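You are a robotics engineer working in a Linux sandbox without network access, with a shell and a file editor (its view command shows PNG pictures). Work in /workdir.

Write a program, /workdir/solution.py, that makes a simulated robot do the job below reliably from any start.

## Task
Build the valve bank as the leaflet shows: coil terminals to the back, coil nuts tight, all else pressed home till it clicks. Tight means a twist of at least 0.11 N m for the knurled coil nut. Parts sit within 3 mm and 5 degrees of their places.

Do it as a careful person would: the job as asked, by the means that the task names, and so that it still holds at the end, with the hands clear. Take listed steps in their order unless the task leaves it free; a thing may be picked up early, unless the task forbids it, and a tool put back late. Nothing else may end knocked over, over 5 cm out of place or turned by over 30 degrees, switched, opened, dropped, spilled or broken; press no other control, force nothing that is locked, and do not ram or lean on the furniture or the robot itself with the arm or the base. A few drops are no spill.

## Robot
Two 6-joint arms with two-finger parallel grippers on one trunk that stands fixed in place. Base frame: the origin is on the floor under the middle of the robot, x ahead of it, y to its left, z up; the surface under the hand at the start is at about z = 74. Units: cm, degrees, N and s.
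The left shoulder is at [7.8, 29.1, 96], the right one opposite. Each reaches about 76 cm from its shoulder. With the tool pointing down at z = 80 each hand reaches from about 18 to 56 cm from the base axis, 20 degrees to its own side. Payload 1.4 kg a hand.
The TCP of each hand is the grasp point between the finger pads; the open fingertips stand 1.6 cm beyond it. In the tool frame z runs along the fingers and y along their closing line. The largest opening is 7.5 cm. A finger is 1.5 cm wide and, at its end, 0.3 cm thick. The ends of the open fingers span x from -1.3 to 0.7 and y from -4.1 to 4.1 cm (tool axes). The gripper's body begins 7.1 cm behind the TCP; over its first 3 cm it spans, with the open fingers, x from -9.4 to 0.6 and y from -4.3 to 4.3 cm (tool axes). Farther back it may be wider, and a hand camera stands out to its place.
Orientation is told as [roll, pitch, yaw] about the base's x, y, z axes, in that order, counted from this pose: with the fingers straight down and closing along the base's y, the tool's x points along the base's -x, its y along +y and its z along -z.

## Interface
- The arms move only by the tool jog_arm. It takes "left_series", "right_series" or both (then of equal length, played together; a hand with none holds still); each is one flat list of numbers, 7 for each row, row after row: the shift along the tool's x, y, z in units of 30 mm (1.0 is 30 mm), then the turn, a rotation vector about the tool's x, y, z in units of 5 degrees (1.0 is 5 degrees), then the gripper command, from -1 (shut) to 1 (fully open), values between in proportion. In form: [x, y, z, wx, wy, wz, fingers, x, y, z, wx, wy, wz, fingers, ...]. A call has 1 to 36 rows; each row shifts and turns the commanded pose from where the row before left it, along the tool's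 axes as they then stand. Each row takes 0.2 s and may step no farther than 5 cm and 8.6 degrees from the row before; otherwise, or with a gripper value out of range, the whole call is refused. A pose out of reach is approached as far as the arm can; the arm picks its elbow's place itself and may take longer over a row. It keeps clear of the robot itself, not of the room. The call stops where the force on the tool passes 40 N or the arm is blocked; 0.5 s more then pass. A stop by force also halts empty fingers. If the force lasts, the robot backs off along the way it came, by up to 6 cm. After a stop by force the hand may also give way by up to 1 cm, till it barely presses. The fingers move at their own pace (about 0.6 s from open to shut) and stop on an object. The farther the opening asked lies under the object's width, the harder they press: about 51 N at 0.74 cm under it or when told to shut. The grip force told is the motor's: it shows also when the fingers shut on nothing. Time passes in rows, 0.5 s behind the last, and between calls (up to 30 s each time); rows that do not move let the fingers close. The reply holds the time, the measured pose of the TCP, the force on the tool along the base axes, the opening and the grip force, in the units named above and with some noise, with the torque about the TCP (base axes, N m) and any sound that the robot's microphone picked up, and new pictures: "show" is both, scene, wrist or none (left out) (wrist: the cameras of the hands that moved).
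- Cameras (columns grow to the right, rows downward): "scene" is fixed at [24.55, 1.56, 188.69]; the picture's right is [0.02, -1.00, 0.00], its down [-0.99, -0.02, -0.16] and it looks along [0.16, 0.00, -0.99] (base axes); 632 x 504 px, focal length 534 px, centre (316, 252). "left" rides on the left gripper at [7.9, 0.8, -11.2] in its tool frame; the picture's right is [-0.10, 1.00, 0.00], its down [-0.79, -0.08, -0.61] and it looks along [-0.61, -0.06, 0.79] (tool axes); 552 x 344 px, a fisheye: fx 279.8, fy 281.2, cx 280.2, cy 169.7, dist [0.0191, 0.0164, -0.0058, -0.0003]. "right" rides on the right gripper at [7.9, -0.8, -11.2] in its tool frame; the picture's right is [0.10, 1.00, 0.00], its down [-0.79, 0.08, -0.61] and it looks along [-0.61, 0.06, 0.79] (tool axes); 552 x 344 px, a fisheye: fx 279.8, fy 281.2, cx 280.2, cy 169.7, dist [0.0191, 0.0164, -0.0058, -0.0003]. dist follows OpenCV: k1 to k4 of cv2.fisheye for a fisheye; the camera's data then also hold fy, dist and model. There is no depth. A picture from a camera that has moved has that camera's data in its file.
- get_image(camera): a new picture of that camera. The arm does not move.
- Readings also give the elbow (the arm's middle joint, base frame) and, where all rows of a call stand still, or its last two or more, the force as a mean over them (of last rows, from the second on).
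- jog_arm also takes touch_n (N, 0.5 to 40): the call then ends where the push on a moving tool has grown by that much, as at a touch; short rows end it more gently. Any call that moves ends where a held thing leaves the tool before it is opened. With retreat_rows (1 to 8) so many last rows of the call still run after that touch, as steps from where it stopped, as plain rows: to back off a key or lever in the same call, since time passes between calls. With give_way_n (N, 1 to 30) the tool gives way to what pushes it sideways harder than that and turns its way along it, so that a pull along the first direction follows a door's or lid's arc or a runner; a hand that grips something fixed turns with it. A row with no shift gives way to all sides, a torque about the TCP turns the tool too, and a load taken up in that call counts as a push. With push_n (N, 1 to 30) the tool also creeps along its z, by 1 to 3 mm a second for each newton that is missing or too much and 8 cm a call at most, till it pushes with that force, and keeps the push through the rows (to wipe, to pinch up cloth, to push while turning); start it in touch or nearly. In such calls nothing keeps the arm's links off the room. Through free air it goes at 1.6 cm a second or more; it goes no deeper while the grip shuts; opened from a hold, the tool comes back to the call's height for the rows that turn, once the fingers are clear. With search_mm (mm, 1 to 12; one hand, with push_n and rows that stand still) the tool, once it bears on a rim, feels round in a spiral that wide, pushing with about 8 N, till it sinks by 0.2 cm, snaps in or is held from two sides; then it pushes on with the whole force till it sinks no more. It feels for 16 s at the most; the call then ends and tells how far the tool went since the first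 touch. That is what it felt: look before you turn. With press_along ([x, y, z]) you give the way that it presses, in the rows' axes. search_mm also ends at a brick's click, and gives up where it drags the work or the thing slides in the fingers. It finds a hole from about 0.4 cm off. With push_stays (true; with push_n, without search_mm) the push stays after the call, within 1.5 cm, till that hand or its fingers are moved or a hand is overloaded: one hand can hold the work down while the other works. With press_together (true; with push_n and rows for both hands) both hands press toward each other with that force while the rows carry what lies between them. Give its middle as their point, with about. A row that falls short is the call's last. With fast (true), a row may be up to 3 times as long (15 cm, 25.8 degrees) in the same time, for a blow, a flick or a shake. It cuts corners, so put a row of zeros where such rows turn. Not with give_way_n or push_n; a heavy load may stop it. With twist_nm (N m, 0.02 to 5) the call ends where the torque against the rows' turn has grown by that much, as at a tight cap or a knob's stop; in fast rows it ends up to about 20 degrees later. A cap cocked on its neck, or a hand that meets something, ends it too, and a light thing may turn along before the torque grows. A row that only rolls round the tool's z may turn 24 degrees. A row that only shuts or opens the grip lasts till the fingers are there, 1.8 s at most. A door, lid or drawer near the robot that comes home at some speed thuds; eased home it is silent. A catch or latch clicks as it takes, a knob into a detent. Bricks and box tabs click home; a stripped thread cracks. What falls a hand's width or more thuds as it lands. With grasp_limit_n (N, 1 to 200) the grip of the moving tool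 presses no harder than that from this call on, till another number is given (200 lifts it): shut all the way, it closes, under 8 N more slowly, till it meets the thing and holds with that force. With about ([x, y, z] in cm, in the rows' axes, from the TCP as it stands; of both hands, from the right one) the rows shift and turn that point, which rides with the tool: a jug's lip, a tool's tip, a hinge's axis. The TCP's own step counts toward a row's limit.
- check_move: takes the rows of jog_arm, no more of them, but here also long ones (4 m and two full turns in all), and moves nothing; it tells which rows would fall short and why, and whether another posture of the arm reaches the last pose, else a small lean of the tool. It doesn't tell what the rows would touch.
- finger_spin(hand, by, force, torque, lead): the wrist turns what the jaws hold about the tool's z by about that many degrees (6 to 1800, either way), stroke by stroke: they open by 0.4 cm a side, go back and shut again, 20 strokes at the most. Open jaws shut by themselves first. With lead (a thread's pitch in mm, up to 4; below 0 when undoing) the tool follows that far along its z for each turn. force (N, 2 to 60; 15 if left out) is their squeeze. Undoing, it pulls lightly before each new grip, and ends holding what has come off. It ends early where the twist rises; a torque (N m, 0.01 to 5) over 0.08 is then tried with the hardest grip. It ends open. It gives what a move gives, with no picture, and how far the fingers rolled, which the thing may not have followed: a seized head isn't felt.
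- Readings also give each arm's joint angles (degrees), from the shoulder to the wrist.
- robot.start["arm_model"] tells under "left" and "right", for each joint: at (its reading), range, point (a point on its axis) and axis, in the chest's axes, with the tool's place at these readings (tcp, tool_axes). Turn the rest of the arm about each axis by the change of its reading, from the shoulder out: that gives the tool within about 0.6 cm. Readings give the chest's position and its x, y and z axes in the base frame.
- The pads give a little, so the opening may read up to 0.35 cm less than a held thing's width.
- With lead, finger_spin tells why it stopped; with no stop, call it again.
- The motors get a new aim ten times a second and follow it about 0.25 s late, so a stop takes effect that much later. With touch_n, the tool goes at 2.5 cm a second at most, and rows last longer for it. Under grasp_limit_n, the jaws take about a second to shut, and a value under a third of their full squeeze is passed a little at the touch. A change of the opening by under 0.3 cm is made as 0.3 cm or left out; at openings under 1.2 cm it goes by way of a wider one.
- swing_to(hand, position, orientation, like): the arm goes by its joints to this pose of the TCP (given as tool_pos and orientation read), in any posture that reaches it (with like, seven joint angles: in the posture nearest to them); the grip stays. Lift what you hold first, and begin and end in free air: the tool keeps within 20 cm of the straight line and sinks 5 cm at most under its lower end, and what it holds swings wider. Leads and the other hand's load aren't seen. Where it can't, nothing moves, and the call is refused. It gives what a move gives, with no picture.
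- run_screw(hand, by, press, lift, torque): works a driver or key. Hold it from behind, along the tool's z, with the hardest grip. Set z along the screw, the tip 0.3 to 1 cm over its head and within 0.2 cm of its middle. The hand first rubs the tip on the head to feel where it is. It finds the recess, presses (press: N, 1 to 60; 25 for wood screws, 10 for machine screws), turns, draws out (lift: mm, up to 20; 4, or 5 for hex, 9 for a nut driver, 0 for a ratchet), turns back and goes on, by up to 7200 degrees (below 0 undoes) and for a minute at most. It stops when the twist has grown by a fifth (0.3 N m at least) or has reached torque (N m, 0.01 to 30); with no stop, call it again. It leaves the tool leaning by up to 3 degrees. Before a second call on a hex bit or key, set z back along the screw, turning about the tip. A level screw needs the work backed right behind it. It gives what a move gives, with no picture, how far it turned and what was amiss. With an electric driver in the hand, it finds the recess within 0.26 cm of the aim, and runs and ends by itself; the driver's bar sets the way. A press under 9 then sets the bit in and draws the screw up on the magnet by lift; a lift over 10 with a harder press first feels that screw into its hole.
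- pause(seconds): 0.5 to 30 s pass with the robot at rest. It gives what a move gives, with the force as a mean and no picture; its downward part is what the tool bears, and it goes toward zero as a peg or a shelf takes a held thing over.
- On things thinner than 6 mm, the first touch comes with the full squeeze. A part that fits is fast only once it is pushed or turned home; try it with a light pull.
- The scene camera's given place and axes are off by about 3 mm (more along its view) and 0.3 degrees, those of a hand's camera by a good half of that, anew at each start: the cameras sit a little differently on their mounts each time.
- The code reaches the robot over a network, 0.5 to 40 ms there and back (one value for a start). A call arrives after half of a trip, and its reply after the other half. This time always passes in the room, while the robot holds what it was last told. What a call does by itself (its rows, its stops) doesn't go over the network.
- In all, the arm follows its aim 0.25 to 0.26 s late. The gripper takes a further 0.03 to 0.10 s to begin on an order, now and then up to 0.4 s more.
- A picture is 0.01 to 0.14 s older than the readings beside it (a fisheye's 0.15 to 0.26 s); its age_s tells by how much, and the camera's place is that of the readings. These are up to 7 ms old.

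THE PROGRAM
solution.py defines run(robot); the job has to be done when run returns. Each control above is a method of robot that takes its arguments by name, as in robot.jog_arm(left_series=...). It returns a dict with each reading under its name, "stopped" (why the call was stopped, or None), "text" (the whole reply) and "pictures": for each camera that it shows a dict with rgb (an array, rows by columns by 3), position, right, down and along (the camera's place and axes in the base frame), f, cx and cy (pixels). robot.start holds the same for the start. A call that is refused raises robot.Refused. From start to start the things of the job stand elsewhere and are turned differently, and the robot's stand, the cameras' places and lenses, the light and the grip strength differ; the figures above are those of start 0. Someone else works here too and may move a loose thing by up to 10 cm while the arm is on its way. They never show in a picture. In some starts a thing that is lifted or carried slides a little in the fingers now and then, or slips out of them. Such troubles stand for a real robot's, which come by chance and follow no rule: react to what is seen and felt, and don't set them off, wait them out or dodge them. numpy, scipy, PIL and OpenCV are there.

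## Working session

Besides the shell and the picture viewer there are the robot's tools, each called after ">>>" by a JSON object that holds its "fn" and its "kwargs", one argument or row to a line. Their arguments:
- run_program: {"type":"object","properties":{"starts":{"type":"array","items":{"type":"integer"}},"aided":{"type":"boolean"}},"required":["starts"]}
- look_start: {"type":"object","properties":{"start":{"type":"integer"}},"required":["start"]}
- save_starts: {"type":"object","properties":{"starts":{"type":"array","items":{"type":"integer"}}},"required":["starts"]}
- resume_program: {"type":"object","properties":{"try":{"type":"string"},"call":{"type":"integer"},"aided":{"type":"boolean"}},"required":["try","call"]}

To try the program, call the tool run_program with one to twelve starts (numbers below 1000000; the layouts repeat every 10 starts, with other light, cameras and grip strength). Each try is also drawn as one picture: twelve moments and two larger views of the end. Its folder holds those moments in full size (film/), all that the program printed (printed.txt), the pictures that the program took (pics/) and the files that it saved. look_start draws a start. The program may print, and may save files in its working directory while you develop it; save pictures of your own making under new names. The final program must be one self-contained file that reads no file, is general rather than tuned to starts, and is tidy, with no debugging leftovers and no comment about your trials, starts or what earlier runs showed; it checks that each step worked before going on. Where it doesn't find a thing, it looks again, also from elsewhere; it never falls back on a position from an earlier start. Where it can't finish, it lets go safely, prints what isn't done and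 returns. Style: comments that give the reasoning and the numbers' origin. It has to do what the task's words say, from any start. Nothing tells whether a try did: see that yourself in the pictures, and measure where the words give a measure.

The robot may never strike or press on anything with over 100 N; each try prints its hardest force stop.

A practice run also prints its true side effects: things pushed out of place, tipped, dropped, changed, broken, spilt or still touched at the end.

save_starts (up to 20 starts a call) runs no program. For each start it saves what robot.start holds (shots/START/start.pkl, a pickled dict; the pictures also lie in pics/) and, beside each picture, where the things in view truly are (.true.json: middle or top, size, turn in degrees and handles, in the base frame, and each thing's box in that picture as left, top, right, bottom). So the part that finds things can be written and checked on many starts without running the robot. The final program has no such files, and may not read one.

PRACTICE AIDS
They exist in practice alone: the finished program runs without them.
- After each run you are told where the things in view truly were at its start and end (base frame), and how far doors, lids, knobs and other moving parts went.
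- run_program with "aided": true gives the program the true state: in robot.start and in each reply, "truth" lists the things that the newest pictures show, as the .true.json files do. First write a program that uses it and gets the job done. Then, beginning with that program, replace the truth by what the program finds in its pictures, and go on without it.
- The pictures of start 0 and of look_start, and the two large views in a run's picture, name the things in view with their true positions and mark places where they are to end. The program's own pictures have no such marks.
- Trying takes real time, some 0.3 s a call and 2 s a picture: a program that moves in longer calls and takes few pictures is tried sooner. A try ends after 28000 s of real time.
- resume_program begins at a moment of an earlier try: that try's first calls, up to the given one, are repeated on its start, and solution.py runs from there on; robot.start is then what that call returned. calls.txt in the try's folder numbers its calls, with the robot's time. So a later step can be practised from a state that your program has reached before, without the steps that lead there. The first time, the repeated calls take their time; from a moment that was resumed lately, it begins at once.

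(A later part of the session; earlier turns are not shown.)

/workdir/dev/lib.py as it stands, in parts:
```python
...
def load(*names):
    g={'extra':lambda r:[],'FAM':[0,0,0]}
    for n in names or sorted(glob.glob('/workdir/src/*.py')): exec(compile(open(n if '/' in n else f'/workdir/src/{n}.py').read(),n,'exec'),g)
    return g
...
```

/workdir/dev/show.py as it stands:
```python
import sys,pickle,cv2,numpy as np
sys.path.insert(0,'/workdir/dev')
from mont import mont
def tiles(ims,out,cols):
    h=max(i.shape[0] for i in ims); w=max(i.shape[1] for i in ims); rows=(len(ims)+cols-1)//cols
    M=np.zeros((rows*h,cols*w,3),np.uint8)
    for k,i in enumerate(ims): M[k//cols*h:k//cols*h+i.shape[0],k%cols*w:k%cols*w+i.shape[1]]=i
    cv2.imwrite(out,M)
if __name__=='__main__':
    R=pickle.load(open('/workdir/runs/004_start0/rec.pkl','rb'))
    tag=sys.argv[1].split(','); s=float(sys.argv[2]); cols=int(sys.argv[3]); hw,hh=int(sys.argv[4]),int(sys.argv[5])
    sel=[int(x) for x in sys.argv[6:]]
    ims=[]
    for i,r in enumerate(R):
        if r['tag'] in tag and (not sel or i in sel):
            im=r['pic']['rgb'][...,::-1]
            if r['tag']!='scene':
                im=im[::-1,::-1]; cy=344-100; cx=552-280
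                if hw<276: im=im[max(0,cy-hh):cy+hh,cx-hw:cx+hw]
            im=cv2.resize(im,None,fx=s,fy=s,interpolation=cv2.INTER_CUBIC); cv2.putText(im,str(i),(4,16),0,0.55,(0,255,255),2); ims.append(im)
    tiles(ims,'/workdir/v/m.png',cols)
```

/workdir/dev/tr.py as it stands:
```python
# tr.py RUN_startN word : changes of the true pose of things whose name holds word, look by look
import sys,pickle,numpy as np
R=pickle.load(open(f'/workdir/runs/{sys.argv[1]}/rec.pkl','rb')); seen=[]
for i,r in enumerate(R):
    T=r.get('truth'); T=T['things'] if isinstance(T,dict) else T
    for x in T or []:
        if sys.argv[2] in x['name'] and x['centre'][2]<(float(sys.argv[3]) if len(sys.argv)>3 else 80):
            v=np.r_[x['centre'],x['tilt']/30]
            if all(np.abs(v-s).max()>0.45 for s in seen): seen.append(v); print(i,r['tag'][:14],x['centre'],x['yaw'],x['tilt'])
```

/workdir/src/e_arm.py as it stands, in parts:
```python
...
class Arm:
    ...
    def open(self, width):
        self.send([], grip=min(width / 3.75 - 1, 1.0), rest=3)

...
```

```bash
cd /workdir/dev; (python3 s11.py 029_ > /tmp/a.txt &  python3 s11.py 028_ 027_ > /tmp/b.txt; wait); cat /tmp/a.txt /tmp/b.txt | sed 's/array//g' | fold -w 230
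```

```text
029_start10 off [0.4 0. ] leaf [-0.  0.] rack [([ 0.3, -0.3])] miss [] phantom [] weak [(1.5, 'sile'), (1.59, 'sile'), (2.07, 'oran'), (2.11, 'nipp')] 22
029_start11 off [ 1.1 -0.5] leaf [0.5 0. ] rack [([ 0.3, -0.4])] miss [] phantom [] weak [(1.99, 'sile'), (2.15, 'gree'), (2.17, 'oran'), (2.4, 'sile')] 27
029_start12 off [ 0.3 -0.1] leaf [0. 0.] rack [([ 0.1, -0.2])] miss [] phantom [] weak [(1.99, 'oran'), (2.05, 'sile'), (2.08, 'plat'), (2.1, 'sile')] 22
029_start13 off [ 0.3 -0.3] leaf [-0.  -0.9] rack [([-0. , -0.3])] miss ['silencer [ 52. -20.]'] phantom [(1.6, 'silencer', ([ 86., -13.]))] weak [(1.46, 'plat'), (2.01, 'yell'), (2.08, 'sile'), (2.25, 'gree')] 31
029_start16 off [0.3 1.1] leaf [ 0.5 -0.4] rack [([ 0.1, -0.2])] miss [] phantom [] weak [(2.07, 'plat'), (2.08, 'gree'), (2.15, 'sile'), (2.16, 'coil')] 34
029_start17 off [ 0.3 -1.5] leaf [0.5 0. ] rack [([ 0.1, -0.2])] miss ['silencer [ 59. -29.]'] phantom [(0.82, 'silencer', ([ 87., -70.]))] weak [(1.47, 'sile'), (1.87, 'yell'), (1.92, 'gaug'), (1.98, 'gree')] 23
029_start18 off [-0.   1.3] leaf [0. 0.] rack [([0.1, 0.1])] miss [] phantom [] weak [(1.6, 'sile'), (1.68, 'sile'), (1.99, 'nipp'), (2.15, 'gaug')] 23
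029_start19 off [ 0.1 -0.4] leaf [-0.  0.] rack [([-0.2,  0.1])] miss [] phantom [] weak [(1.8, 'plat'), (2.1, 'sile'), (2.13, 'coil'), (2.3, 'gaug')] 20
028_start0 off [-0.  0.] leaf [-0.  0.] rack [([ 0., -0.])] miss [] phantom [] weak [(1.9, 'sile'), (1.97, 'plat'), (1.98, 'gaug'), (2.18, 'nipp')] 21
028_start1 off [-0.  0.] leaf [-0.   0.5] rack [([ 0., -0.])] miss [] phantom [] weak [(1.7, 'sile'), (2.06, 'sile'), (2.24, 'plat'), (2.28, 'oran')] 25
028_start7 off [-0.  0.] leaf [0. 0.] rack [([ 0., -0.])] miss [] phantom [] weak [(1.94, 'sile'), (2.02, 'yell'), (2.25, 'gree'), (2.47, 'gaug')] 21
028_start8 off [-0.  0.] leaf [0. 0.] rack [([ 0., -0.])] miss [] phantom [] weak [(1.22, 'sile'), (1.69, 'sile'), (1.9, 'gree'), (1.91, 'nipp')] 30
027_start4 off [-0. -0.] leaf [ 0. -0.] rack [([ 0., -0.])] miss [] phantom [] weak [(1.56, 'sile'), (2.08, 'blue'), (2.16, 'stop'), (2.18, 'stop')] 23
027_start5 off [-0. -0.] leaf [0. 0.] rack [([0., 0.])] miss [] phantom [] weak [(1.29, 'sile'), (1.6, 'sile'), (2.04, 'gree'), (2.18, 'nipp')] 25
027_start6 off [-0. -0.] leaf [0. 0.] rack [([0., 0.])] miss [] phantom [] weak [(1.13, 'plat'), (1.61, 'sile'), (1.79, 'sile'), (2.05, 'gree')] 28
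027_start8 off [-0.  0.] leaf [0. 0.] rack [([ 0., -0.])] miss [] phantom [] weak [(1.22, 'sile'), (1.7, 'sile'), (1.9, 'gree'), (1.91, 'nipp')] 27
```

```bash
cd /workdir; cat dev/lg.sh; grep -n "hunt\|SNAG" runs/029_start17/log.txt | cut -c1-170 | head -70; python3 dev/st.py 029_start12 | fold -w 230
```

```text
#!/bin/bash
# lg.sh RUN 'from' 'to' [grep -v pattern]
sed -n "/===== $2/,/===== ${3:-zzz}/p" /workdir/runs/$1/log.txt | grep -v "${4:-poise\|pulse\|obs \|held \|look \|found \|fitted\|press [0-9]}" | sed 's/; the commanded pose is now the measured one//; s/  */ /g' | cut -c1-${W:-190}
307:SNAG yellow valve Snag('the part is not where it was') ['<lambda>', 'place', 'fetch', 'grasp']
369:SNAG yellow valve Snag('the fingers missed the part') ['<lambda>', 'place', 'fetch', 'grasp']
431:SNAG yellow valve Snag('the fingers missed the part') ['<lambda>', 'place', 'fetch', 'grasp']
811:SNAG coil on the blue valve Snag('the part slipped out of the fingers') ['insert', 'offer', 'travel', 'check_load']
942:SNAG coil on the blue valve Snag('the part slipped out of the fingers') ['insert', 'offer', 'travel', 'check_load']
2203:SNAG stopper in the orange valve Snag('the part slipped out of the fingers') ['insert', 'enter', 'inside', 'check_load']
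2223:SNAG stopper in the orange valve Snag('the arm was stopped') ['place', 'make_way', 'drag', 'poise']
2248:SNAG stopper in the orange valve Snag('the arm was stopped') ['place', 'make_way', 'drag', 'poise']
2261:SNAG stopper in the orange valve Snag('no hand can take it') ['attempt', '<lambda>', 'place', 'make_way']
2274:SNAG stopper in the orange valve Snag('no hand can take it') ['attempt', '<lambda>', 'place', 'make_way']
2287:SNAG stopper in the orange valve Snag('no hand can take it') ['attempt', '<lambda>', 'place', 'make_way']
2305:SNAG stopper in the orange valve Snag('no hand can take it') ['attempt', '<lambda>', 'place', 'make_way']
2318:SNAG stopper in the orange valve Snag('no hand can take it') ['attempt', '<lambda>', 'place', 'make_way']
2378:SNAG front silencer Snag('the part is not where it was') ['<lambda>', 'place', 'make_way', 'confirm']
2394:SNAG front silencer Snag('the part is not where it was') ['<lambda>', 'place', 'make_way', 'confirm']
2605:SNAG stopper in the orange valve Snag('no hand can take it') ['attempt', '<lambda>', 'place', 'make_way']
2614:SNAG stopper in the orange valve Snag('no hand can take it') ['attempt', '<lambda>', 'place', 'make_way']
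2623:SNAG stopper in the orange valve Snag('no hand can take it') ['attempt', '<lambda>', 'place', 'make_way']
2632:SNAG stopper in the orange valve Snag('no hand can take it') ['attempt', '<lambda>', 'place', 'make_way']
## 029_start12
pre: | blue: R35 blk R15 R20 L20! | green: L40 <slipped out of> L40 L20! | yellow: L-30 L30s! | orange: L40 <slipped out of> L40! | plate: L10 R20! | coil blue: L30+ | coil green: L30+ | coil yellow: L40+ | coil orange: L50+ | nut
 blue: L20 <fingers missed> L20+(15) | nut green: R30xx <out of reach>tt <is not on its > R30s! <is not where i> R30xxx <out of reach> R30xxxxx <does not find > R30xxxxx <does not find > R30xxxxx <does not find > R30xxxxx <does no
t find > R30x <out of reach> | nut yellow: R20+(14) | nut orange: R20+(14) | stopper yellow: R20 R50! | stopper orange: R35 R50+ttt | back silencer: R0 R-30+t | front silencer: R10 R-30! | gauge: L35! | nipple: R-30+t <it is nowhe
re > <is not where i> <it is nowhere > <is not where i>
```

```bash
cd /workdir; dev/lg.sh 029_start12 'nut on the green' 'nut on the yellow' "poise\|pulse\|obs \|found \|lower\|rest " | head -90; python3 dev/tr.py 029_start12 green | tail -20
```

```text
===== nut on the green valve 1444.0 820.9 1062
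 later silencer [ 61.41 -21.08 74.88] 7.23
 later stopper [ 62.5 -42.12 74.63] 10.19
 later stopper [ 58.81 -26.97 74.63] 2.94
 pick nut R [ 36.67 -27.82 74.61] lean 30.0 yaw 60.0 w 2.05 $ 0.44 3.09 True False
 look 131 pick nut 1462.0
 find nut [0. 0.15 0. ] 0
 pick nut R [ 36.63 -27.78 74.61] lean 30.0 yaw 60.79 w 2.05 $ 0.44 3.09 True False
 look 132 pick nut 1466.3
 touch True 0.09 -0.3
 grasp nut width 1.95 2.05 55.6 [ 0.06 0.23 0.31 0.01 -0.69 0.19]
 look 133 pick nut 1473.7
 held 0 0.0 0.81 105 [ 0.19 0.35 0.01 0.14 -0.03 -0. ]
 collar 0.84 0.33
 look 134 insert nut on the green valve 1481.9
 held 0 0.0 0.91 102 [-0.01 -0.01 -0.01 -0.59 0.33 -0.01]
 look 135 insert nut on the green valve 1486.9
 held 0 0.0 0.88 103 [-0. -0.01 0. -0.34 0.18 -0. ]
 entry 1 [ 0.17 0.04 0.78 -0.28 -0.05 0.51]
 press 3 [50.98 -2.78 83.55] [1.4, 1.4, 5.4] 1.95 
 press 5 [51.07 -2.83 83.57] [-1.0, -0.6, 6.5] 1.95 
 pull 1.74 [ 0.97 0.31 0.72 1.81 -0.48 -39.12] [2.7, 1.8, -2.1]
 pressed nut on the green valve False False [ 0.97 0.31 0.72 1.81 -0.48 -39.12]
 !! ['heard: pop']
 look 136 insert nut on the green valve 1510.4
 held 0 0.0 0.58 106 [ 0.02 0.01 -0.09 1.12 -0.63 -0.01]
 held 0 0.6 0.89 101 [ 0.06 0.11 -0.02 5.26 -2.92 0.05]
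 look 137 insert nut on the green valve 1514.0
 held 0 0.0 0.81 101 [ 0. 0. 0. 0.36 -0.15 0. ]
 look 138 insert nut on the green valve 1518.7
 held 0 0.0 0.85 102 [-0. -0. 0. -0.08 0.1 -0. ]
 entry 2 [ 0.08 -0.18 0.57 1.14 -0.6 -0. ]
 press 3 [51.03 -2.82 84.19] [-1.4, -0.5, 5.9] 1.95 heard: pop 
 press 5 [51.04 -2.9 84.22] [1.7, 1.1, 9.1] 1.95 heard: pop 
 pull 1.74 [ 0.99 0.19 2.7 1.74 -3. -33.85] [-3.4, -2.2, -2.0]
 pressed nut on the green valve False False [ 0.99 0.19 2.7 1.74 -3. -33.85]
SNAG nut on the green valve Snag('out of reach') ['place', 'insert', 'rise', 'raised']
 look 139 insert nut on the green valve 1543.2
 held 0 0.0 0.73 104 [ 0. 0.01 0.16 -0.59 -0.31 -0.04]
 look 140 survey
 look 141 check blue valve 1587.0
 fitted blue valve 0.0 0.86 481 [-0.01 -0.07 0.08 -0.95 -0.32 0.13]
 off blue valve [-0.01 -0.07 0.08 -0.95 -0.32 0.13] [([48.5, 2.6, 80.6], -90.0, 1)]
 tap left 4.6 lean 10.0 yaw -135.0
 look 142 tap 1596.1
 press 5 [48. 2.23 80.38] [-1.5, 1.1, 8.4] 0.0 
 press 10 [48.05 2.25 80.43] [-0.1, -0.1, 13.5] 0.0 
 press 15 [48.11 2.24 80.45] [-0.6, -0.2, 19.4] 0.0 
 press 20 [48.08 2.31 80.39] [-2.0, 0.3, 24.4] 0.0 
 press 120 [48.13 2.25 80.47] [-3.2, 1.3, 22.9] 0.0 
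 press 24 [47.99 2.38 80.21] [-2.7, 1.0, 27.3] 0.0 
 press 124 [47.99 2.26 80.38] [1.0, -0.2, 28.7] 0.0 
 !! ['stopped in row 2 (left hand): the arm was blocked (hand on something outside)']
 press 28 [47.96 2.25 80.33] [-5.5, 3.3, -0.5] 0.0 stopped in row 2 (left hand): the arm was blocked (hand on something outside)
 look 143 check blue valve 1622.3
 fitted blue valve 0.0 0.84 556 [-0.04 -0.13 -0.05 -0.77 0.41 -0.18]
 off blue valve [-0.04 -0.13 -0.05 -0.77 0.41 -0.18] [([48.5, 2.6, 80.6], -90.0, 0)]
 tap left 4.71 lean 10.0 yaw -105.0
 look 144 tap 1628.4
 press 5 [48. 2.24 80.28] [-1.4, 1.6, 7.7] 0.0 
 press 10 [48.01 2.24 80.34] [-1.3, 2.2, 12.8] 0.0 
 press 15 [48.04 2.21 80.37] [-0.5, 0.5, 18.2] 0.0 
 press 20 [48.07 2.22 80.4 ] [-1.9, 1.8, 24.1] 0.0 
 press 120 [48.08 2.23 80.4 ] [-3.1, 1.6, 24.2] 0.0 
 press 24 [47.96 2.3 80.29] [1.6, -0.8, 28.4] 0.0 
 press 124 [47.93 2.35 80.13] [-2.1, 0.5, 28.0] 0.0 
 !! ['stopped in row 2 (left hand): the arm was blocked (hand on something outside)']
 press 28 [47.95 2.27 80.25] [-5.4, 3.5, -1.5] 0.0 stopped in row 2 (left hand): the arm was blocked (hand on something outside)
 look 145 check blue valve 1653.7
 fitted blue valve 0.0 0.85 435 [-0.03 -0.15 -0.07 0.13 -0.03 0.31]
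 off blue valve [-0.03 -0.15 -0.07 0.13 -0.03 0.31] [([48.5, 2.6, 80.6], -90.0, 0)]
 look 146 check green valve 1672.7
 look 147 check green valve 1678.4
 look 148 check green valve 1686.9
 off green valve None []
SNAG green valve Snag('the part is not on its seat') ['attempt', '<lambda>', 'secure']
 look 149 survey
 later silencer [ 61.42 -21.08 74.88] 7.24
 later stopper [ 62.51 -42.12 74.63] 10.2
 later stopper [ 58.81 -26.97 74.63] 2.94
 pick green valve R [31.54 1.01 77. ] lean 30.0 yaw 158.03 w 2.2 $ 5.08 7.72 True False
 look 150 pick green valve 1716.4
 find green valve [ 0. 0. -0.] 0
 pick green valve R [31.57 1.1 77. ] lean 30.0 yaw 157.86 w 2.2 $ 4.98 7.62 True False
 look 151 pick green valve 1722.0
 touch False 1.03 0.9
 grasp green valve width 2.18 2.2 55.9 [ 0.03 0.03 0.11 0.25 0.2 -0.19]
 look 152 pick green valve 1731.0
 held 0 0.0 0.49 661 [-0.18 0.07 -0.05 0.34 0.98 -0.22]
 look 153 insert green valve 1745.1
0 survey [43.3, 36.5, 75.1] -28.0 90
36 put [42.6, 31.9, 78.8] -120.0 2
37 pick green val [43.1, 31.9, 77.0] -120.0 0
139 insert nut on  [31.0, 0.8, 77.0] 59.0 0
140 survey [31.7, 1.6, 77.0] 68.0 0
```

```bash
cd /workdir; head -5 runs/029_start12/calls.txt | cut -c1-300; awk '$0 ~ /14[89][0-9]\.|150[0-9]\./' runs/029_start12/calls.txt | cut -c1-250 | head -30; grep -n "pull" runs/02[6-9]*/log.txt | sed 's/  */ /g' | cut -c6-140 | awk '{print}' | head -90
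```

```text
1 1.2 s swing_to
2 1.9 s swing_to
3 2.7 s jog_arm
4 6.5 s jog_arm
5 7.2 s jog_arm
912 1480.4 s jog_arm
913 1481.2 s swing_to
914 1481.9 s jog_arm
915 1483.0 s jog_arm
916 1484.7 s jog_arm
917 1485.5 s jog_arm
918 1486.2 s swing_to
919 1486.9 s jog_arm
920 1488.9 s jog_arm
921 1489.8 s jog_arm
922 1490.7 s jog_arm
923 1494.8 s jog_arm
924 1495.5 s jog_arm
925 1496.3 s jog_arm
926 1497.0 s jog_arm
927 1498.1 s jog_arm
928 1498.8 s jog_arm
929 1499.7 s jog_arm
930 1500.4 s jog_arm
931 1501.7 s jog_arm
932 1502.8 s jog_arm
933 1509.0 s jog_arm
934 1509.7 s swing_to
027_start4/log.txt:939: pull -0.08 [-0.06 -0.15 0.31 -1.22 0.98 66.25] [0.9, 0.7, -4.8]
027_start4/log.txt:1170: pull -0.02 [-0.08 0.02 0.53 -0.83 1. -9.67] [0.4, 0.6, -6.2]
027_start4/log.txt:1422: pull 0.01 [ 0.02 -0.1 0.45 -1.27 -1.59 96.05] [-0.2, -0.4, -6.6]
027_start4/log.txt:1630: pull -0.01 [-0.25 -0.03 0.68 -0.41 0.27 5. ] [0.7, 0.2, -4.5]
027_start5/log.txt:801: pull -0.06 [ 0.16 -0.04 0.53 0.88 -0.77 -32.51] [0.6, -0.1, -5.0]
027_start5/log.txt:1067: pull -0.03 [ 0. -0.02 0.35 -1.65 1.02 -99.92] [-9.6, -6.5, -11.6]
027_start5/log.txt:1360: pull -0.04 [-0.15 0.13 0.54 0.14 1.23 6.63] [-0.3, -0.4, -6.3]
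027_start5/log.txt:1586: pull -0.07 [-0.03 0.02 0.47 -0.58 1.25 5.71] [-1.3, -0.4, -6.3]
027_start6/log.txt:904: pull 0.0 [ 0.01 -0.01 0.47 0.52 1.94 -10.6 ] [-4.6, -2.7, -9.2]
027_start6/log.txt:1102: pull -0.01 [ 0.02 -0.03 0.47 -1.22 -0.97 6.56] [-1.4, -1.3, -8.2]
027_start6/log.txt:1307: pull 0.0 [ -0.11 -0.19 0.44 0.42 0.51 -99.66] [-2.4, 0.1, -6.3]
027_start6/log.txt:1499: pull -0.01 [ 0.05 0.01 0.45 1.04 -0.1 110.76] [1.0, 0.3, -6.0]
027_start8/log.txt:1350: pull -0.11 [ 0.12 -0.03 0.41 0.03 -1.03 -40. ] [2.6, 1.4, -5.2]
027_start8/log.txt:1548: pull -0.1 [ 0.12 0.04 0.36 0.77 0.89 -38.75] [1.3, 0.5, -5.1]
027_start8/log.txt:1736: pull -0.12 [ 0.01 -0.05 0.27 -1.48 2.96 156.51] [-2.1, 0.0, -8.1]
028_start0/log.txt:898: pull -0.07 [ -0.12 -0.01 0.62 -0.77 1.01 -24.85] [3.8, 4.3, -4.7]
028_start0/log.txt:1142: pull -0.01 [ -0.06 -0.01 0.52 -0.42 0.51 -56.7 ] [-6.9, -6.9, -11.3]
028_start0/log.txt:1397: pull -0.01 [ 0.12 -0.13 0.42 1.27 -0.34 170.27] [6.5, 5.9, -2.7]
028_start0/log.txt:1639: pull -0.01 [ -0.01 -0.11 0.4 -0.95 -0.97 -24.26] [-7.3, -4.4, -9.5]
028_start1/log.txt:1121: pull -0.01 [ 0.01 0.05 0.46 0.92 0.83 -84.28] [3.8, -2.1, -5.7]
028_start1/log.txt:1402: pull -0.19 [ 0.15 -0.39 0.35 -0.99 -0.29 -85.6 ] [-3.0, 1.5, -10.3]
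028_start1/log.txt:1717: pull -0.03 [-0.14 0.12 0.69 0.4 1.47 25.01] [-3.4, -2.4, -9.9]
028_start1/log.txt:1988: pull -0.02 [ -0.11 0.06 0.58 -2. 1.65 -144.68] [-4.3, -2.1, -10.4]
028_start7/log.txt:1228: pull 0.03 [-0.06 -0.17 0.63 -0.34 0.48 5.39] [-0.3, 1.3, -6.4]
028_start7/log.txt:1436: pull 0.01 [ -0.07 -0.04 0.57 0.91 0.25 126.08] [-3.2, -2.3, -6.6]
028_start7/log.txt:1633: pull 0.68 [ 0.58 0.64 0.99 -0.98 -3.13 50.49] [0.4, 0.1, -1.7]
028_start7/log.txt:1662: pull 1.23 [ 1.06 0.56 1.57 3.24 -0.09 -70.81] [1.2, 1.6, -2.4]
028_start7/log.txt:1688: pull 0.02 [ -0.11 -0.33 0.25 1.33 -0.8 -70.84] [-3.6, -1.0, -7.0]
028_start7/log.txt:1879: pull 0.04 [ -0.11 -0.26 0.37 1.37 -0.12 -43.63] [-0.9, 0.1, -6.5]
028_start8/log.txt:1261: pull -0.12 [ 0.11 0.05 0.46 -0.13 -1.41 -24.61] [0.8, 0.2, -6.6]
028_start8/log.txt:1449: pull -0.1 [ 0.19 -0.1 0.42 1.12 0.09 20.52] [-1.7, -0.4, -8.1]
028_start8/log.txt:1716: pull -0.09 [ 0.23 -0.3 0.65 -0.75 -1.9 -99.71] [5.9, -4.2, -4.6]
028_start8/log.txt:1886: pull -0.13 [ 0.07 0.01 0.33 -0.96 -0.25 -8.81] [-1.0, 0.6, -7.6]
029_start10/log.txt:903: pull -0.05 [ 0.01 -0.02 0.57 -0.64 1.33 -11.06] [-2.7, -2.7, -7.1]
029_start10/log.txt:1110: pull -0.9 [ -0.48 -0.25 -0.4 -2.74 2.51 -12.31] [-3.0, -2.3, -10.0]
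029_start10/log.txt:1377: pull 0.19 [ -0.25 0.13 0.63 1.49 0.17 170.64] [-7.7, -5.2, -11.6]
029_start10/log.txt:1695: pull -0.05 [ -0.1 -0.02 0.4 -0.45 0.21 156.16] [-6.5, -3.9, -10.4]
029_start11/log.txt:1021: pull -0.05 [ 0.48 -0.16 0.64 0.78 -1.56 -97.66] [-0.4, -0.4, -5.5]
029_start11/log.txt:1225: pull 0.0 [ -0.05 -0.07 0.54 -0.74 -1.26 -83.71] [-5.0, 0.9, -8.0]
029_start11/log.txt:1516: pull -0.08 [ 0. -0.1 0.59 -0.38 -0.04 -2.27] [-4.3, -3.4, -7.8]
029_start11/log.txt:1774: pull -0.03 [ -0.06 -0.33 0.46 -0.23 0.56 -92.35] [-6.6, -4.2, -8.9]
029_start12/log.txt:975: pull -0.01 [ -0.16 -0.02 0.48 0.03 1.35 -160.21] [-9.2, 3.1, -11.4]
029_start12/log.txt:1190: pull 1.74 [ 0.97 0.31 0.72 1.81 -0.48 -39.12] [2.7, 1.8, -2.1]
029_start12/log.txt:1220: pull 1.74 [ 0.99 0.19 2.7 1.74 -3. -33.85] [-3.4, -2.2, -2.0]
029_start12/log.txt:1621: pull 0.72 [ 2.17 0.15 2.71 2.3 -3.59 -53.27] [1.3, 1.4, -0.9]
029_start12/log.txt:1795: pull 1.66 [ 2.27 0.33 3.11 0.77 -3.58 -48.4 ] [1.8, 1.9, -1.3]
029_start12/log.txt:1925: pull 4.72 [ 3.22 0.8 5.22 5.81 -5.95 -52.9 ] [-1.5, -1.3, 1.2]
029_start12/log.txt:2092: pull 1.1 [ 1.83 0.28 2.93 -0.62 -2.54 -14.16] [0.9, 1.4, -0.9]
029_start12/log.txt:2167: pull 1.43 [ 1.79 0.35 3.21 -0.16 -3.11 -14.49] [2.6, 2.8, -0.8]
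029_start12/log.txt:2200: pull 1.7 [ 2.06 0.3 3.5 -0.66 -3.77 -13.63] [2.8, 2.4, -0.3]
029_start12/log.txt:2229: pull 1.8 [ 1.63 0.47 3.52 -0.48 -2.91 -12.96] [6.3, 4.3, 1.3]
029_start12/log.txt:2259: pull 1.1 [ 1.57 -0.09 2.8 -0.97 -2.91 -13.5 ] [0.5, 0.7, -1.2]
029_start12/log.txt:2340: pull 3.71 [ 2.95 1.01 4.88 3.32 -6.46 -19.51] [-1.1, -1.7, -0.3]
029_start12/log.txt:2375: pull 0.98 [ 0.98 0.01 2.65 -0.96 -1.62 -13.17] [1.0, 0.2, -2.4]
029_start12/log.txt:2397: pull 1.46 [ 1.7 0.14 3.18 -1.13 -3.34 -12.69] [0.9, -0.1, -1.8]
029_start12/log.txt:2432: pull 2.81 [ 2.12 0.76 4.41 0.7 -4.04 -14.31] [4.7, 3.0, 0.0]
029_start12/log.txt:2495: pull 1.2 [ 1.99 0.12 2.93 -0.03 -3.55 -15.94] [0.5, 1.3, -1.3]
029_start12/log.txt:2565: pull 1.09 [ 2.5 0.85 2.98 2.2 -5.12 -19.81] [0.7, 0.7, -1.6]
029_start12/log.txt:2589: pull 1.44 [ 1.46 0.43 2.77 -1.09 -2.07 -12.98] [1.2, 0.4, -0.4]
029_start12/log.txt:2618: pull 2.08 [ 2.23 0.45 3.74 0.85 -3.94 -14.91] [1.3, 2.0, -0.6]
029_start12/log.txt:2651: pull 1.6 [ 1.73 0.42 3.24 0.09 -2.98 -15.22] [0.8, 1.4, -1.9]
029_start12/log.txt:2678: pull 4.77 [ 2.27 0.4 4.54 1.46 -5.61 -20.64] [-1.6, -1.1, 1.0]
029_start12/log.txt:2740: pull 1.53 [ 2.13 0.64 3.04 1.92 -4.1 -35.81] [1.2, 1.5, -1.3]
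029_start12/log.txt:2769: pull 2.19 [ 2.05 0.75 3.81 1.25 -3.5 -30.12] [6.1, 4.1, 0.9]
029_start12/log.txt:2789: pull 1.13 [ 0.89 -0.07 2.68 -2.32 -0.68 -10.5 ] [-0.6, -0.7, -2.7]
029_start12/log.txt:2829: pull 1.22 [ 1.04 -0.69 2.73 -1.88 -2.53 -10.79] [0.1, -0.5, -1.4]
029_start12/log.txt:2857: pull 1.12 [ 1.06 -0.1 2.63 -1.53 -1.44 -10.59] [0.5, 0.2, -2.0]
029_start12/log.txt:2917: pull 5.05 [ 3.3 1.52 5.8 5.69 -7.38 -20.73] [-2.3, -2.3, 0.5]
029_start12/log.txt:2982: pull -0.1 [ 0.31 -0.02 0.43 -0.8 -1.13 4.58] [-0.4, -0.1, -7.0]
029_start12/log.txt:3174: pull -0.14 [ 0.16 -0.1 0.3 0.82 -0.62 140.54] [-1.5, -0.7, -5.9]
029_start13/log.txt:982: pull -0.16 [ 0.32 0.23 0.73 0.09 0.91 -176.72] [-1.6, -3.5, -6.7]
029_start13/log.txt:1216: pull -0.06 [ 0.14 -0.06 0.64 -0.05 0.33 -101.07] [3.7, 5.8, -4.0]
029_start13/log.txt:1444: pull -0.03 [ 0. -0.01 0.51 -0.65 1.68 -2.51] [-1.8, -1.2, -7.1]
029_start13/log.txt:1635: pull -0.06 [ 0.02 0.12 0.55 -0.79 1.64 -25.92] [-1.7, -0.8, -7.5]
029_start16/log.txt:1535: pull 0.01 [ -0.01 0.02 0.4 0.71 -0.84 110.33] [-3.3, -1.1, -7.6]
029_start16/log.txt:1731: pull 0.04 [ -0.1 -0.16 0.47 0.63 -1.68 103.17] [-2.2, -1.0, -7.3]
029_start16/log.txt:1945: pull -0.01 [ -0.08 -0.02 0.4 0.32 -1.95 121.82] [-1.7, -1.0, -6.0]
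029_start17/log.txt:1340: pull 0.06 [ 0. -0. 0.58 -0.06 0.51 5.61] [0.9, 0.9, -5.5]
029_start17/log.txt:1531: pull 0.04 [-0.09 -0.37 0.41 1.9 -0.89 72.65] [-7.7, -3.0, -11.0]
029_start17/log.txt:1720: pull 0.06 [ 0.13 0.1 0.35 -1.7 -2.96 82.2 ] [-2.0, -0.2, -7.6]
029_start17/log.txt:1925: pull 0.03 [ 0.05 -0.08 0.34 -1.05 1.29 35.06] [-1.7, 0.5, -8.7]
029_start18/log.txt:1213: pull -0.11 [ 0.13 -0.07 0.45 0.09 -1.38 49.99] [0.7, 0.0, -6.0]
029_start18/log.txt:1411: pull -0.08 [ 0.13 -0.19 0.41 0.28 1.33 -69.35] [-3.9, -2.0, -7.5]
029_start18/log.txt:1729: pull -0.1 [ 0.16 -0.06 0.32 0.5 2.01 20.72] [-0.3, -0.4, -7.5]
029_start18/log.txt:2071: pull -0.06 [-0.14 -0.15 0.34 0.5 0.84 58.14] [-0.4, 0.4, -7.5]
029_start19/log.txt:1007: pull -0.01 [ 0.02 -0.14 0.41 -0.05 0.27 -9.54] [-1.0, 0.1, -7.3]
029_start19/log.txt:1224: pull 0.02 [ -0.02 0.09 0.36 -0.7 0.4 -129.22] [-0.9, -1.7, -7.7]
029_start19/log.txt:1438: pull 0.02 [ -0.12 -0.1 0.32 0.01 1.36 -85.55] [2.4, 0.5, -5.1]
029_start19/log.txt:1638: pull -0.02 [ -0.02 -0.18 0.52 -1.35 -0.92 142.06] [-0.5, 1.6, -6.7]
```

```bash
cd /workdir; cat dev/zoom.py; python3 dev/zoom.py 1.6 2 029_start12:135 029_start12:136 029_start12:138 029_start12:139 plain
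```

```text
# zoom.py scale cols RUN:idx[:cx:cy] ... ; crop 110x110 px round the fingertips
import sys,pickle,cv2,numpy as np,glob
sys.path.insert(0,'/workdir/dev')
from show import tiles
s=float(sys.argv[1]); cols=int(sys.argv[2]); ims=[]; C={}; plain='plain' in sys.argv
for x in sys.argv[3:]:
    if x=='plain': continue
    run,i,*c=x.split(':'); cx,cy,h=(list(map(int,c))+[282,140,65][len(c):])
    if run not in C: C[run]=pickle.load(open(glob.glob('/workdir/runs/'+run+'*')[0]+'/rec.pkl','rb'))
    r=C[run][int(i)]; rgb=cv2.imdecode(np.frombuffer(r['pic']['rgb'],np.uint8),1)
    im=cv2.resize(np.ascontiguousarray(rgb[...,::-1]),None,fx=s,fy=s,interpolation=cv2.INTER_CUBIC)
    im=(255*(im/255.)**0.7).astype(np.uint8)
    for f in [] if plain else r['fits']:
        for p,g in zip(f['pixels'],f['matched']):
            u,v=np.rint((p+.5)*s-.5).astype(int); im[v-1:v+1,u-1:u+1]=(0,255,0) if g>0.3 else (255,0,255)
    im=np.ascontiguousarray(im[int((cy-h)*s):int((cy+h)*s),int((cx-h)*s):int((cx+h)*s)][::-1,::-1])
    cv2.putText(im,f"{x} {r['tag']}",(4,14),0,0.45,(0,255,255),1); ims.append(im)
tiles(ims,'/workdir/v/m.png',cols)
```

View /workdir/v/m.png

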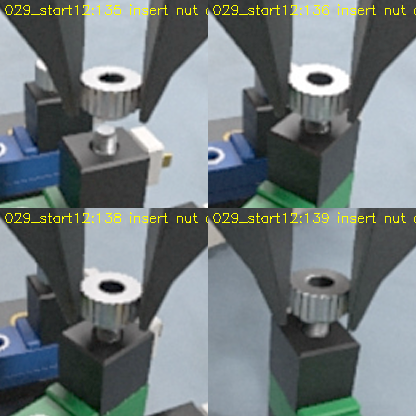

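```bash
cd /workdir; cat > solution.py <<'E'
import cv2
def run(robot):
    print(robot.start['text'])
    for cam in ('right','scene'):
        r=robot.get_image(camera=cam)
        cv2.imwrite(f'x_{cam}.png',r['pictures'][cam]['rgb'][...,::-1])
        T=r.get('truth'); T=T['things'] if isinstance(T,dict) else T
        for x in T or []:
            if abs(x['centre'][0]-50)<5 and abs(x['centre'][1]+2)<4: print(cam,x['name'],x['centre'],x['yaw'],x['tilt'])
    print(robot.pause(seconds=0.5)['text'])
E
sed -n '/look 133 /,/look 136 /p' runs/029_start12/log.txt | sed 's/  */ /g' | cut -c1-200
```

```text
 look 133 pick nut 1473.7
 held 0 0.0 0.81 105 [ 0.19 0.35 0.01 0.14 -0.03 -0. ]
 collar 0.84 0.33
 look 134 insert nut on the green valve 1481.9
 obs 1 20.7 reach 9 share 0.9 187 [-0.26 0.03 0.05 0.02 0.26 0.06]
 obs 2 5.0 reach 5 share 0.81 289 [ 0.01 0.07 -0.04 0.24 0.17 -0.14]
 held 0 0.0 0.91 102 [-0.01 -0.01 -0.01 -0.59 0.33 -0.01]
 poise 2.56 [-0.17 0.2 0. 0.92 -0.18 -0.07] [ 0.11 -0.13 -0.39 0.14 -0.08 0.02]
 pulse [0.08 0.76 0. ] [-0.03 0.07 -0.16 0.15 0.78 -0.03] [1.74 1.13 1.1 1.74 1.04 1.09]
 poise 2.6 [-0.04 0.01 0. 0.36 -0.59 -0.42] [ 0.05 -0.28 -0.12 -0.1 -0.02 0.02]
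 lower 2.05 2.31 [ 0.03 2.15 -0.34 0.32 -0.1 -0.03] [-1.59 1.15]
 poise 0.79 [-0.02 0. 0. 0.4 -0.59 -0.39] [ 0.03 -0.16 -0.36 0.08 -0.01 -0.06]
 look 135 insert nut on the green valve 1486.9
 obs 1 20.7 reach 5 share 0.93 208 [ 0. 0.01 0.02 -0. 0.02 -0.02]
 obs 2 5.0 reach 5 share 0.78 307 [ 0.02 0.03 -0. 0.15 0.15 -0.19]
 held 0 0.0 0.88 103 [-0. -0.01 0. -0.34 0.18 -0. ]
 poise 0.8 [-0. 0.04 0. 0.68 -0.74 -0.5 ] [ 0.02 -0.19 -0.3 -0.02 -0.01 0.04]
 entry 1 [ 0.17 0.04 0.78 -0.28 -0.05 0.51]
 lower 1.99 2.25 [ 0.04 1.06 -0.16 0.17 -0.04 -0. ] [-1.59 1.15]
 press 3 [50.98 -2.78 83.55] [1.4, 1.4, 5.4] 1.95 
 press 5 [51.07 -2.83 83.57] [-1.0, -0.6, 6.5] 1.95 
 pull 1.74 [ 0.97 0.31 0.72 1.81 -0.48 -39.12] [2.7, 1.8, -2.1]
 pressed nut on the green valve False False [ 0.97 0.31 0.72 1.81 -0.48 -39.12]
 !! ['heard: pop']
 look 136 insert nut on the green valve 1510.4
```

>>> {"fn": "resume_program", "kwargs": {
  "try": "029_start12",
  "call": 923,
  "aided": true
}}

```text
start 12: the program ran to its end; ended at 1496 s after 3 calls; force stops 0; side effects: bank nut is still touched; picture: runs/032_start12/film.png
truly, at the start (base frame, cm): plug-on coil middle [61.8, 33.8, 75.3], turned -115.0 degrees; plug-on coil middle [49.8, 21.0, 75.3], turned -103.0 degrees; plug-on coil middle [55.8, 22.7, 75.3], turned -123.0 degrees; plug-on coil middle [62.6, 12.0, 75.3], turned -96.0 degrees; blue bank valve middle [42.7, 27.9, 77.0], turned -103.0 degrees; green bank valve middle [43.3, 36.5, 75.1], turned -28.0 degrees; yellow bank valve middle [32.4, 14.9, 75.1], turned -135.0 degrees; orange bank valve middle [68.2, 25.3, 75.1], turned -15.0 degrees; knurled coil nut middle [30.7, -38.7, 74.6], turned -94.0 degrees; knurled coil nut middle [57.0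, -12.5, 74.6], turned 35.0 degrees; knurled coil nut middle [48.6, -52.8, 74.6], turned -153.0 degrees; knurled coil nut middle [36.7, -27.1, 74.6], turned -111.0 degrees; blanking plate middle [52.5, 46.4, 74.9], turned 150.0 degrees; port stopper middle [62.4, -41.4, 74.6], turned 57.0 degrees; port stopper middle [58.9, -26.3, 74.6], turned -145.0 degrees; push-in gauge middle [56.5, -27.5, 75.5], turned 102.0 degrees
truly, at the end (base frame, cm): plug-on coil middle [51.6, -11.8, 81.7], turned -90.0 degrees; plug-on coil middle [51.6, -2.3, 81.7], turned -91.0 degrees; plug-on coil middle [51.6, -7.0, 81.7], turned -91.0 degrees; plug-on coil middle [51.6, 2.7, 81.7], turned -91.0 degrees; blue bank valve middle [48.5, 2.6, 80.6], turned -90.0 degrees; green bank valve middle [48.5, -2.2, 80.6], turned -90.0 degrees; yellow bank valve middle [48.5, -7.0, 80.6], turned -90.0 degrees; orange bank valve middle [48.5, -11.8, 80.6], turned -90.0 degrees; knurled coil nut middle [30.7, -38.7, 74.6], turned -94.0 degrees; knurled coil nut middle [50.9, 2.7, 83.6], turned 74.0 degrees; knurled coil nut middle [48.6, -52.8, 74.6], turned -153.0 degrees; knurled coil nut middle [50.9, -2.3, 84.2], turned 145.0 degrees; blanking plate middle [48.5, -16.6, 78.5], turned -90.0 degrees; port stopper middle [62.4, -41.4, 74.6], turned 57.0 degrees; port stopper middle [58.9, -26.3, 74.6], turned -145.0 degrees; push-in gauge middle [34.7, -17.2, 75.5], turned -161.0 degrees
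time: 1494.8
left_tool_pos: [4.07, 51.88, 100.06]
left_orientation: [-0.2, -4.9, 94.8]
left_ft_force: [-0.1, 1.3, 1.0]
left_mean force: [0.16, 1.68, 0.58]
left_ft_torque: [0.02, 0.04, 0.06]
left_grip_width: 3.82
left_finger_force: 0.2
left_joint angles: [-95.2, -6.2, 0.0, 105.2, 76.2, 89.8, -0.4]
left_elbow: [6.09, 29.1, 122.21]
right_tool_pos: [48.92, -3.82, 82.55]
right_orientation: [-10.5, -27.8, -36.8]
right_ft_force: [-0.9, -4.3, -2.3]
right_mean force: [-4.42, -5.34, -1.44]
right_ft_torque: [-0.05, 0.23, 0.03]
right_grip_width: 1.95
right_finger_force: 56.2
right_joint angles: [36.5, 72.4, 0.0, 25.7, 84.7, 119.4, 76.6]
right_elbow: [27.79, -13.89, 103.99]
right joints allow a turn about the tool's z of: [30.0, 0.0]
chest position: [0.01, 0.01, 96.0]
chest axes: [[1.0, 0.0, -0.0001], [0.0, 1.0, 0.0], [0.0001, 0.0, 1.0]]
stops so far: 3
right plug-on coil [51.6, -2.2, 81.7] -91.0 0
right green bank valve [48.5, -2.2, 80.6] -90.0 0
right knurled coil nut [50.9, -2.2, 84.2] 145.0 0
scene plug-on coil [51.6, -2.2, 81.7] -91.0 0
scene green bank valve [48.5, -2.2, 80.6] -90.0 0
scene knurled coil nut [50.9, -2.2, 84.2] 145.0 0
time: 1495.9
left_tool_pos: [4.06, 51.88, 100.05]
left_orientation: [-0.2, -4.9, 94.8]
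left_ft_force: [0.1, 1.8, 1.5]
left_mean force: [0.32, 1.74, 0.58]
left_ft_torque: [0.03, 0.02, 0.03]
left_grip_width: 3.82
left_finger_force: 0.0
left_joint angles: [-95.2, -6.2, 0.0, 105.2, 76.2, 89.8, -0.4]
left_elbow: [6.09, 29.1, 122.21]
right_tool_pos: [49.93, -3.17, 83.78]
right_orientation: [-6.9, -29.1, -38.9]
right_ft_force: [5.3, 4.1, 3.5]
right_mean force: [4.57, 2.13, 1.22]
right_ft_torque: [-0.09, 0.2, 0.04]
right_grip_width: 1.95
right_finger_force: 56.1
right_joint angles: [36.5, 72.3, 0.0, 22.9, 84.3, 119.8, 77.1]
right_elbow: [27.79, -13.89, 103.99]
chest position: [-0.01, 0.01, 96.0]
chest axes: [[1.0, 0.0, 0.0001], [0.0, 1.0, 0.0], [-0.0001, 0.0, 1.0]]
stops so far: 3
```

```bash
cd /workdir; cat > dev/c1.py <<'E'
# coil yaw on the bank, look by look
import sys,pickle,glob,numpy as np
for d in sorted(sum([glob.glob('/workdir/runs/'+a+'*/rec.pkl') for a in sys.argv[1:]],[])):
    R=pickle.load(open(d,'rb')); H={}
    for i,r in enumerate(R):
        T=r.get('truth'); T=T['things'] if isinstance(T,dict) else T
        V={x['name'].split()[0]:x for x in T or [] if 'bank valve' in x['name'] and x['centre'][2]>80}
        for x in T or []:
            if 'plug-on coil' in x['name'] and 81.5<x['centre'][2]<82.0:
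                k=next((k for k in H if abs(k-x['centre'][1])<1.5),x['centre'][1]); h=H.setdefault(k,[])
                n=[y['centre'][2] for y in T if 'nut' in y['name'] and abs(y['centre'][1]-k)<1 and y['centre'][2]>83]
                if not h or h[-1][2]!=x['yaw']: h.append((i,r['tag'][:6],x['yaw'],n[0] if n else ''))
    print(d.split('/')[-2])
    for k in sorted(H,reverse=True):
        if max(abs(e[2]+90) for e in H[k])>=2.5: print('   ',k,' '.join(f"{e[0]}{e[1]}:{e[2]:.0f}({e[3]})" for e in H[k]))
        else: print('   ',k,'ok',H[k][0][2],H[k][-1][2])
E
python3 dev/c1.py 029_ 028_ 027_ | cut -c1-260
```

```text
027_start4
    2.7 ok -91.0 -91.0
    -2.2 ok -90.0 -90.0
    -7.0 ok -91.0 -91.0
    -11.9 ok -90.0 -89.0
027_start5
    2.6 65insert:-90() 96check :-89(84.2) 99screw:-91(84.1) 102screw:-92(84.0) 107screw:-93(83.8) 112screw:-94(83.7)
    -2.2 ok -90.0 -92.0
    -7.0 ok -90.0 -91.0
    -11.8 ok -90.0 -91.0
027_start6
    -7.4 ok -90.0 -90.0
    -12.2 ok -90.0 -90.0
    -17.0 ok -90.0 -90.0
    -21.8 ok -90.0 -90.0
027_start8
    -7.4 ok -90.0 -90.0
    -12.2 ok -89.0 -90.0
    -16.9 ok -90.0 -90.0
    -21.8 ok -90.0 -90.0
028_start0
    7.7 ok -90.0 -90.0
    2.9 ok -90.0 -90.0
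    -2.0 ok -89.0 -91.0
    -6.8 ok -90.0 -91.0
028_start1
    7.7 ok -90.0 -90.0
    2.8 ok -90.0 -89.0
    -1.9 99insert:-91() 166check :-90(84.2) 172screw:-94(84.0) 174screw:-93(83.9) 175screw:-94(83.9) 176screw:-93(83.8) 177screw:-94(83.8) 180screw:-93(83.7) 182screw:-94(83.6)
    -6.8 107insert:-90() 189check :-88(84.2) 193screw:-87(84.0) 195screw:-88(84.0) 198screw:-93(83.8) 201screw:-90(83.7) 202screw:-91(83.7) 203screw:-90(83.6)
028_start7
    -7.5 ok -90.0 -92.0
    -12.2 ok -91.0 -92.0
    -17.0 ok -90.0 -92.0
    -21.8 ok -89.0 -89.0
028_start8
    -7.4 ok -90.0 -91.0
    -12.3 ok -90.0 -90.0
    -17.0 ok -89.0 -90.0
    -21.8 ok -90.0 -91.0
029_start10
    7.6 73insert:-90() 102check :-94(84.2) 114screw:-95(83.6)
    2.8 80insert:-90() 124screw:-94(84.1) 126screw:-93(84.1) 136screw:-94(83.6)
    -2.0 ok -90.0 -91.0
    -6.8 ok -91.0 -91.0
029_start11
    7.7 ok -90.0 -91.0
    2.8 96insert:-90() 97check :-89() 143check :-87(84.2) 151screw:-88(83.9) 155screw:-89(83.7)
    -2.0 ok -90.0 -92.0
    -6.8 ok -90.0 -91.0
029_start12
    2.6 ok -90.0 -91.0
    -2.2 ok -90.0 -91.0
    -7.0 ok -90.0 -90.0
    -11.8 ok -90.0 -90.0
029_start13
    7.6 ok -90.0 -90.0
    2.9 ok -90.0 -90.0
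    -2.0 ok -91.0 -91.0
    -6.8 ok -91.0 -91.0
029_start16
    -7.5 ok -90.0 -92.0
    -12.2 ok -90.0 -91.0
    -21.8 ok -90.0 -90.0
029_start17
    -7.5 107check :-91() 145check :-94(84.2) 156screw:-95(83.6)
    -12.2 ok -92.0 -89.0
    -17.0 ok -90.0 -91.0
    -21.8 ok -90.0 -90.0
029_start18
    -7.4 ok -90.0 -90.0
    -12.2 ok -90.0 -90.0
    -17.0 ok -90.0 -90.0
    -21.8 ok -89.0 -89.0
029_start19
    -7.4 ok -91.0 -91.0
    -12.1 ok -92.0 -88.0
    -17.0 ok -90.0 -91.0
    -21.8 ok -90.0 -91.0
```

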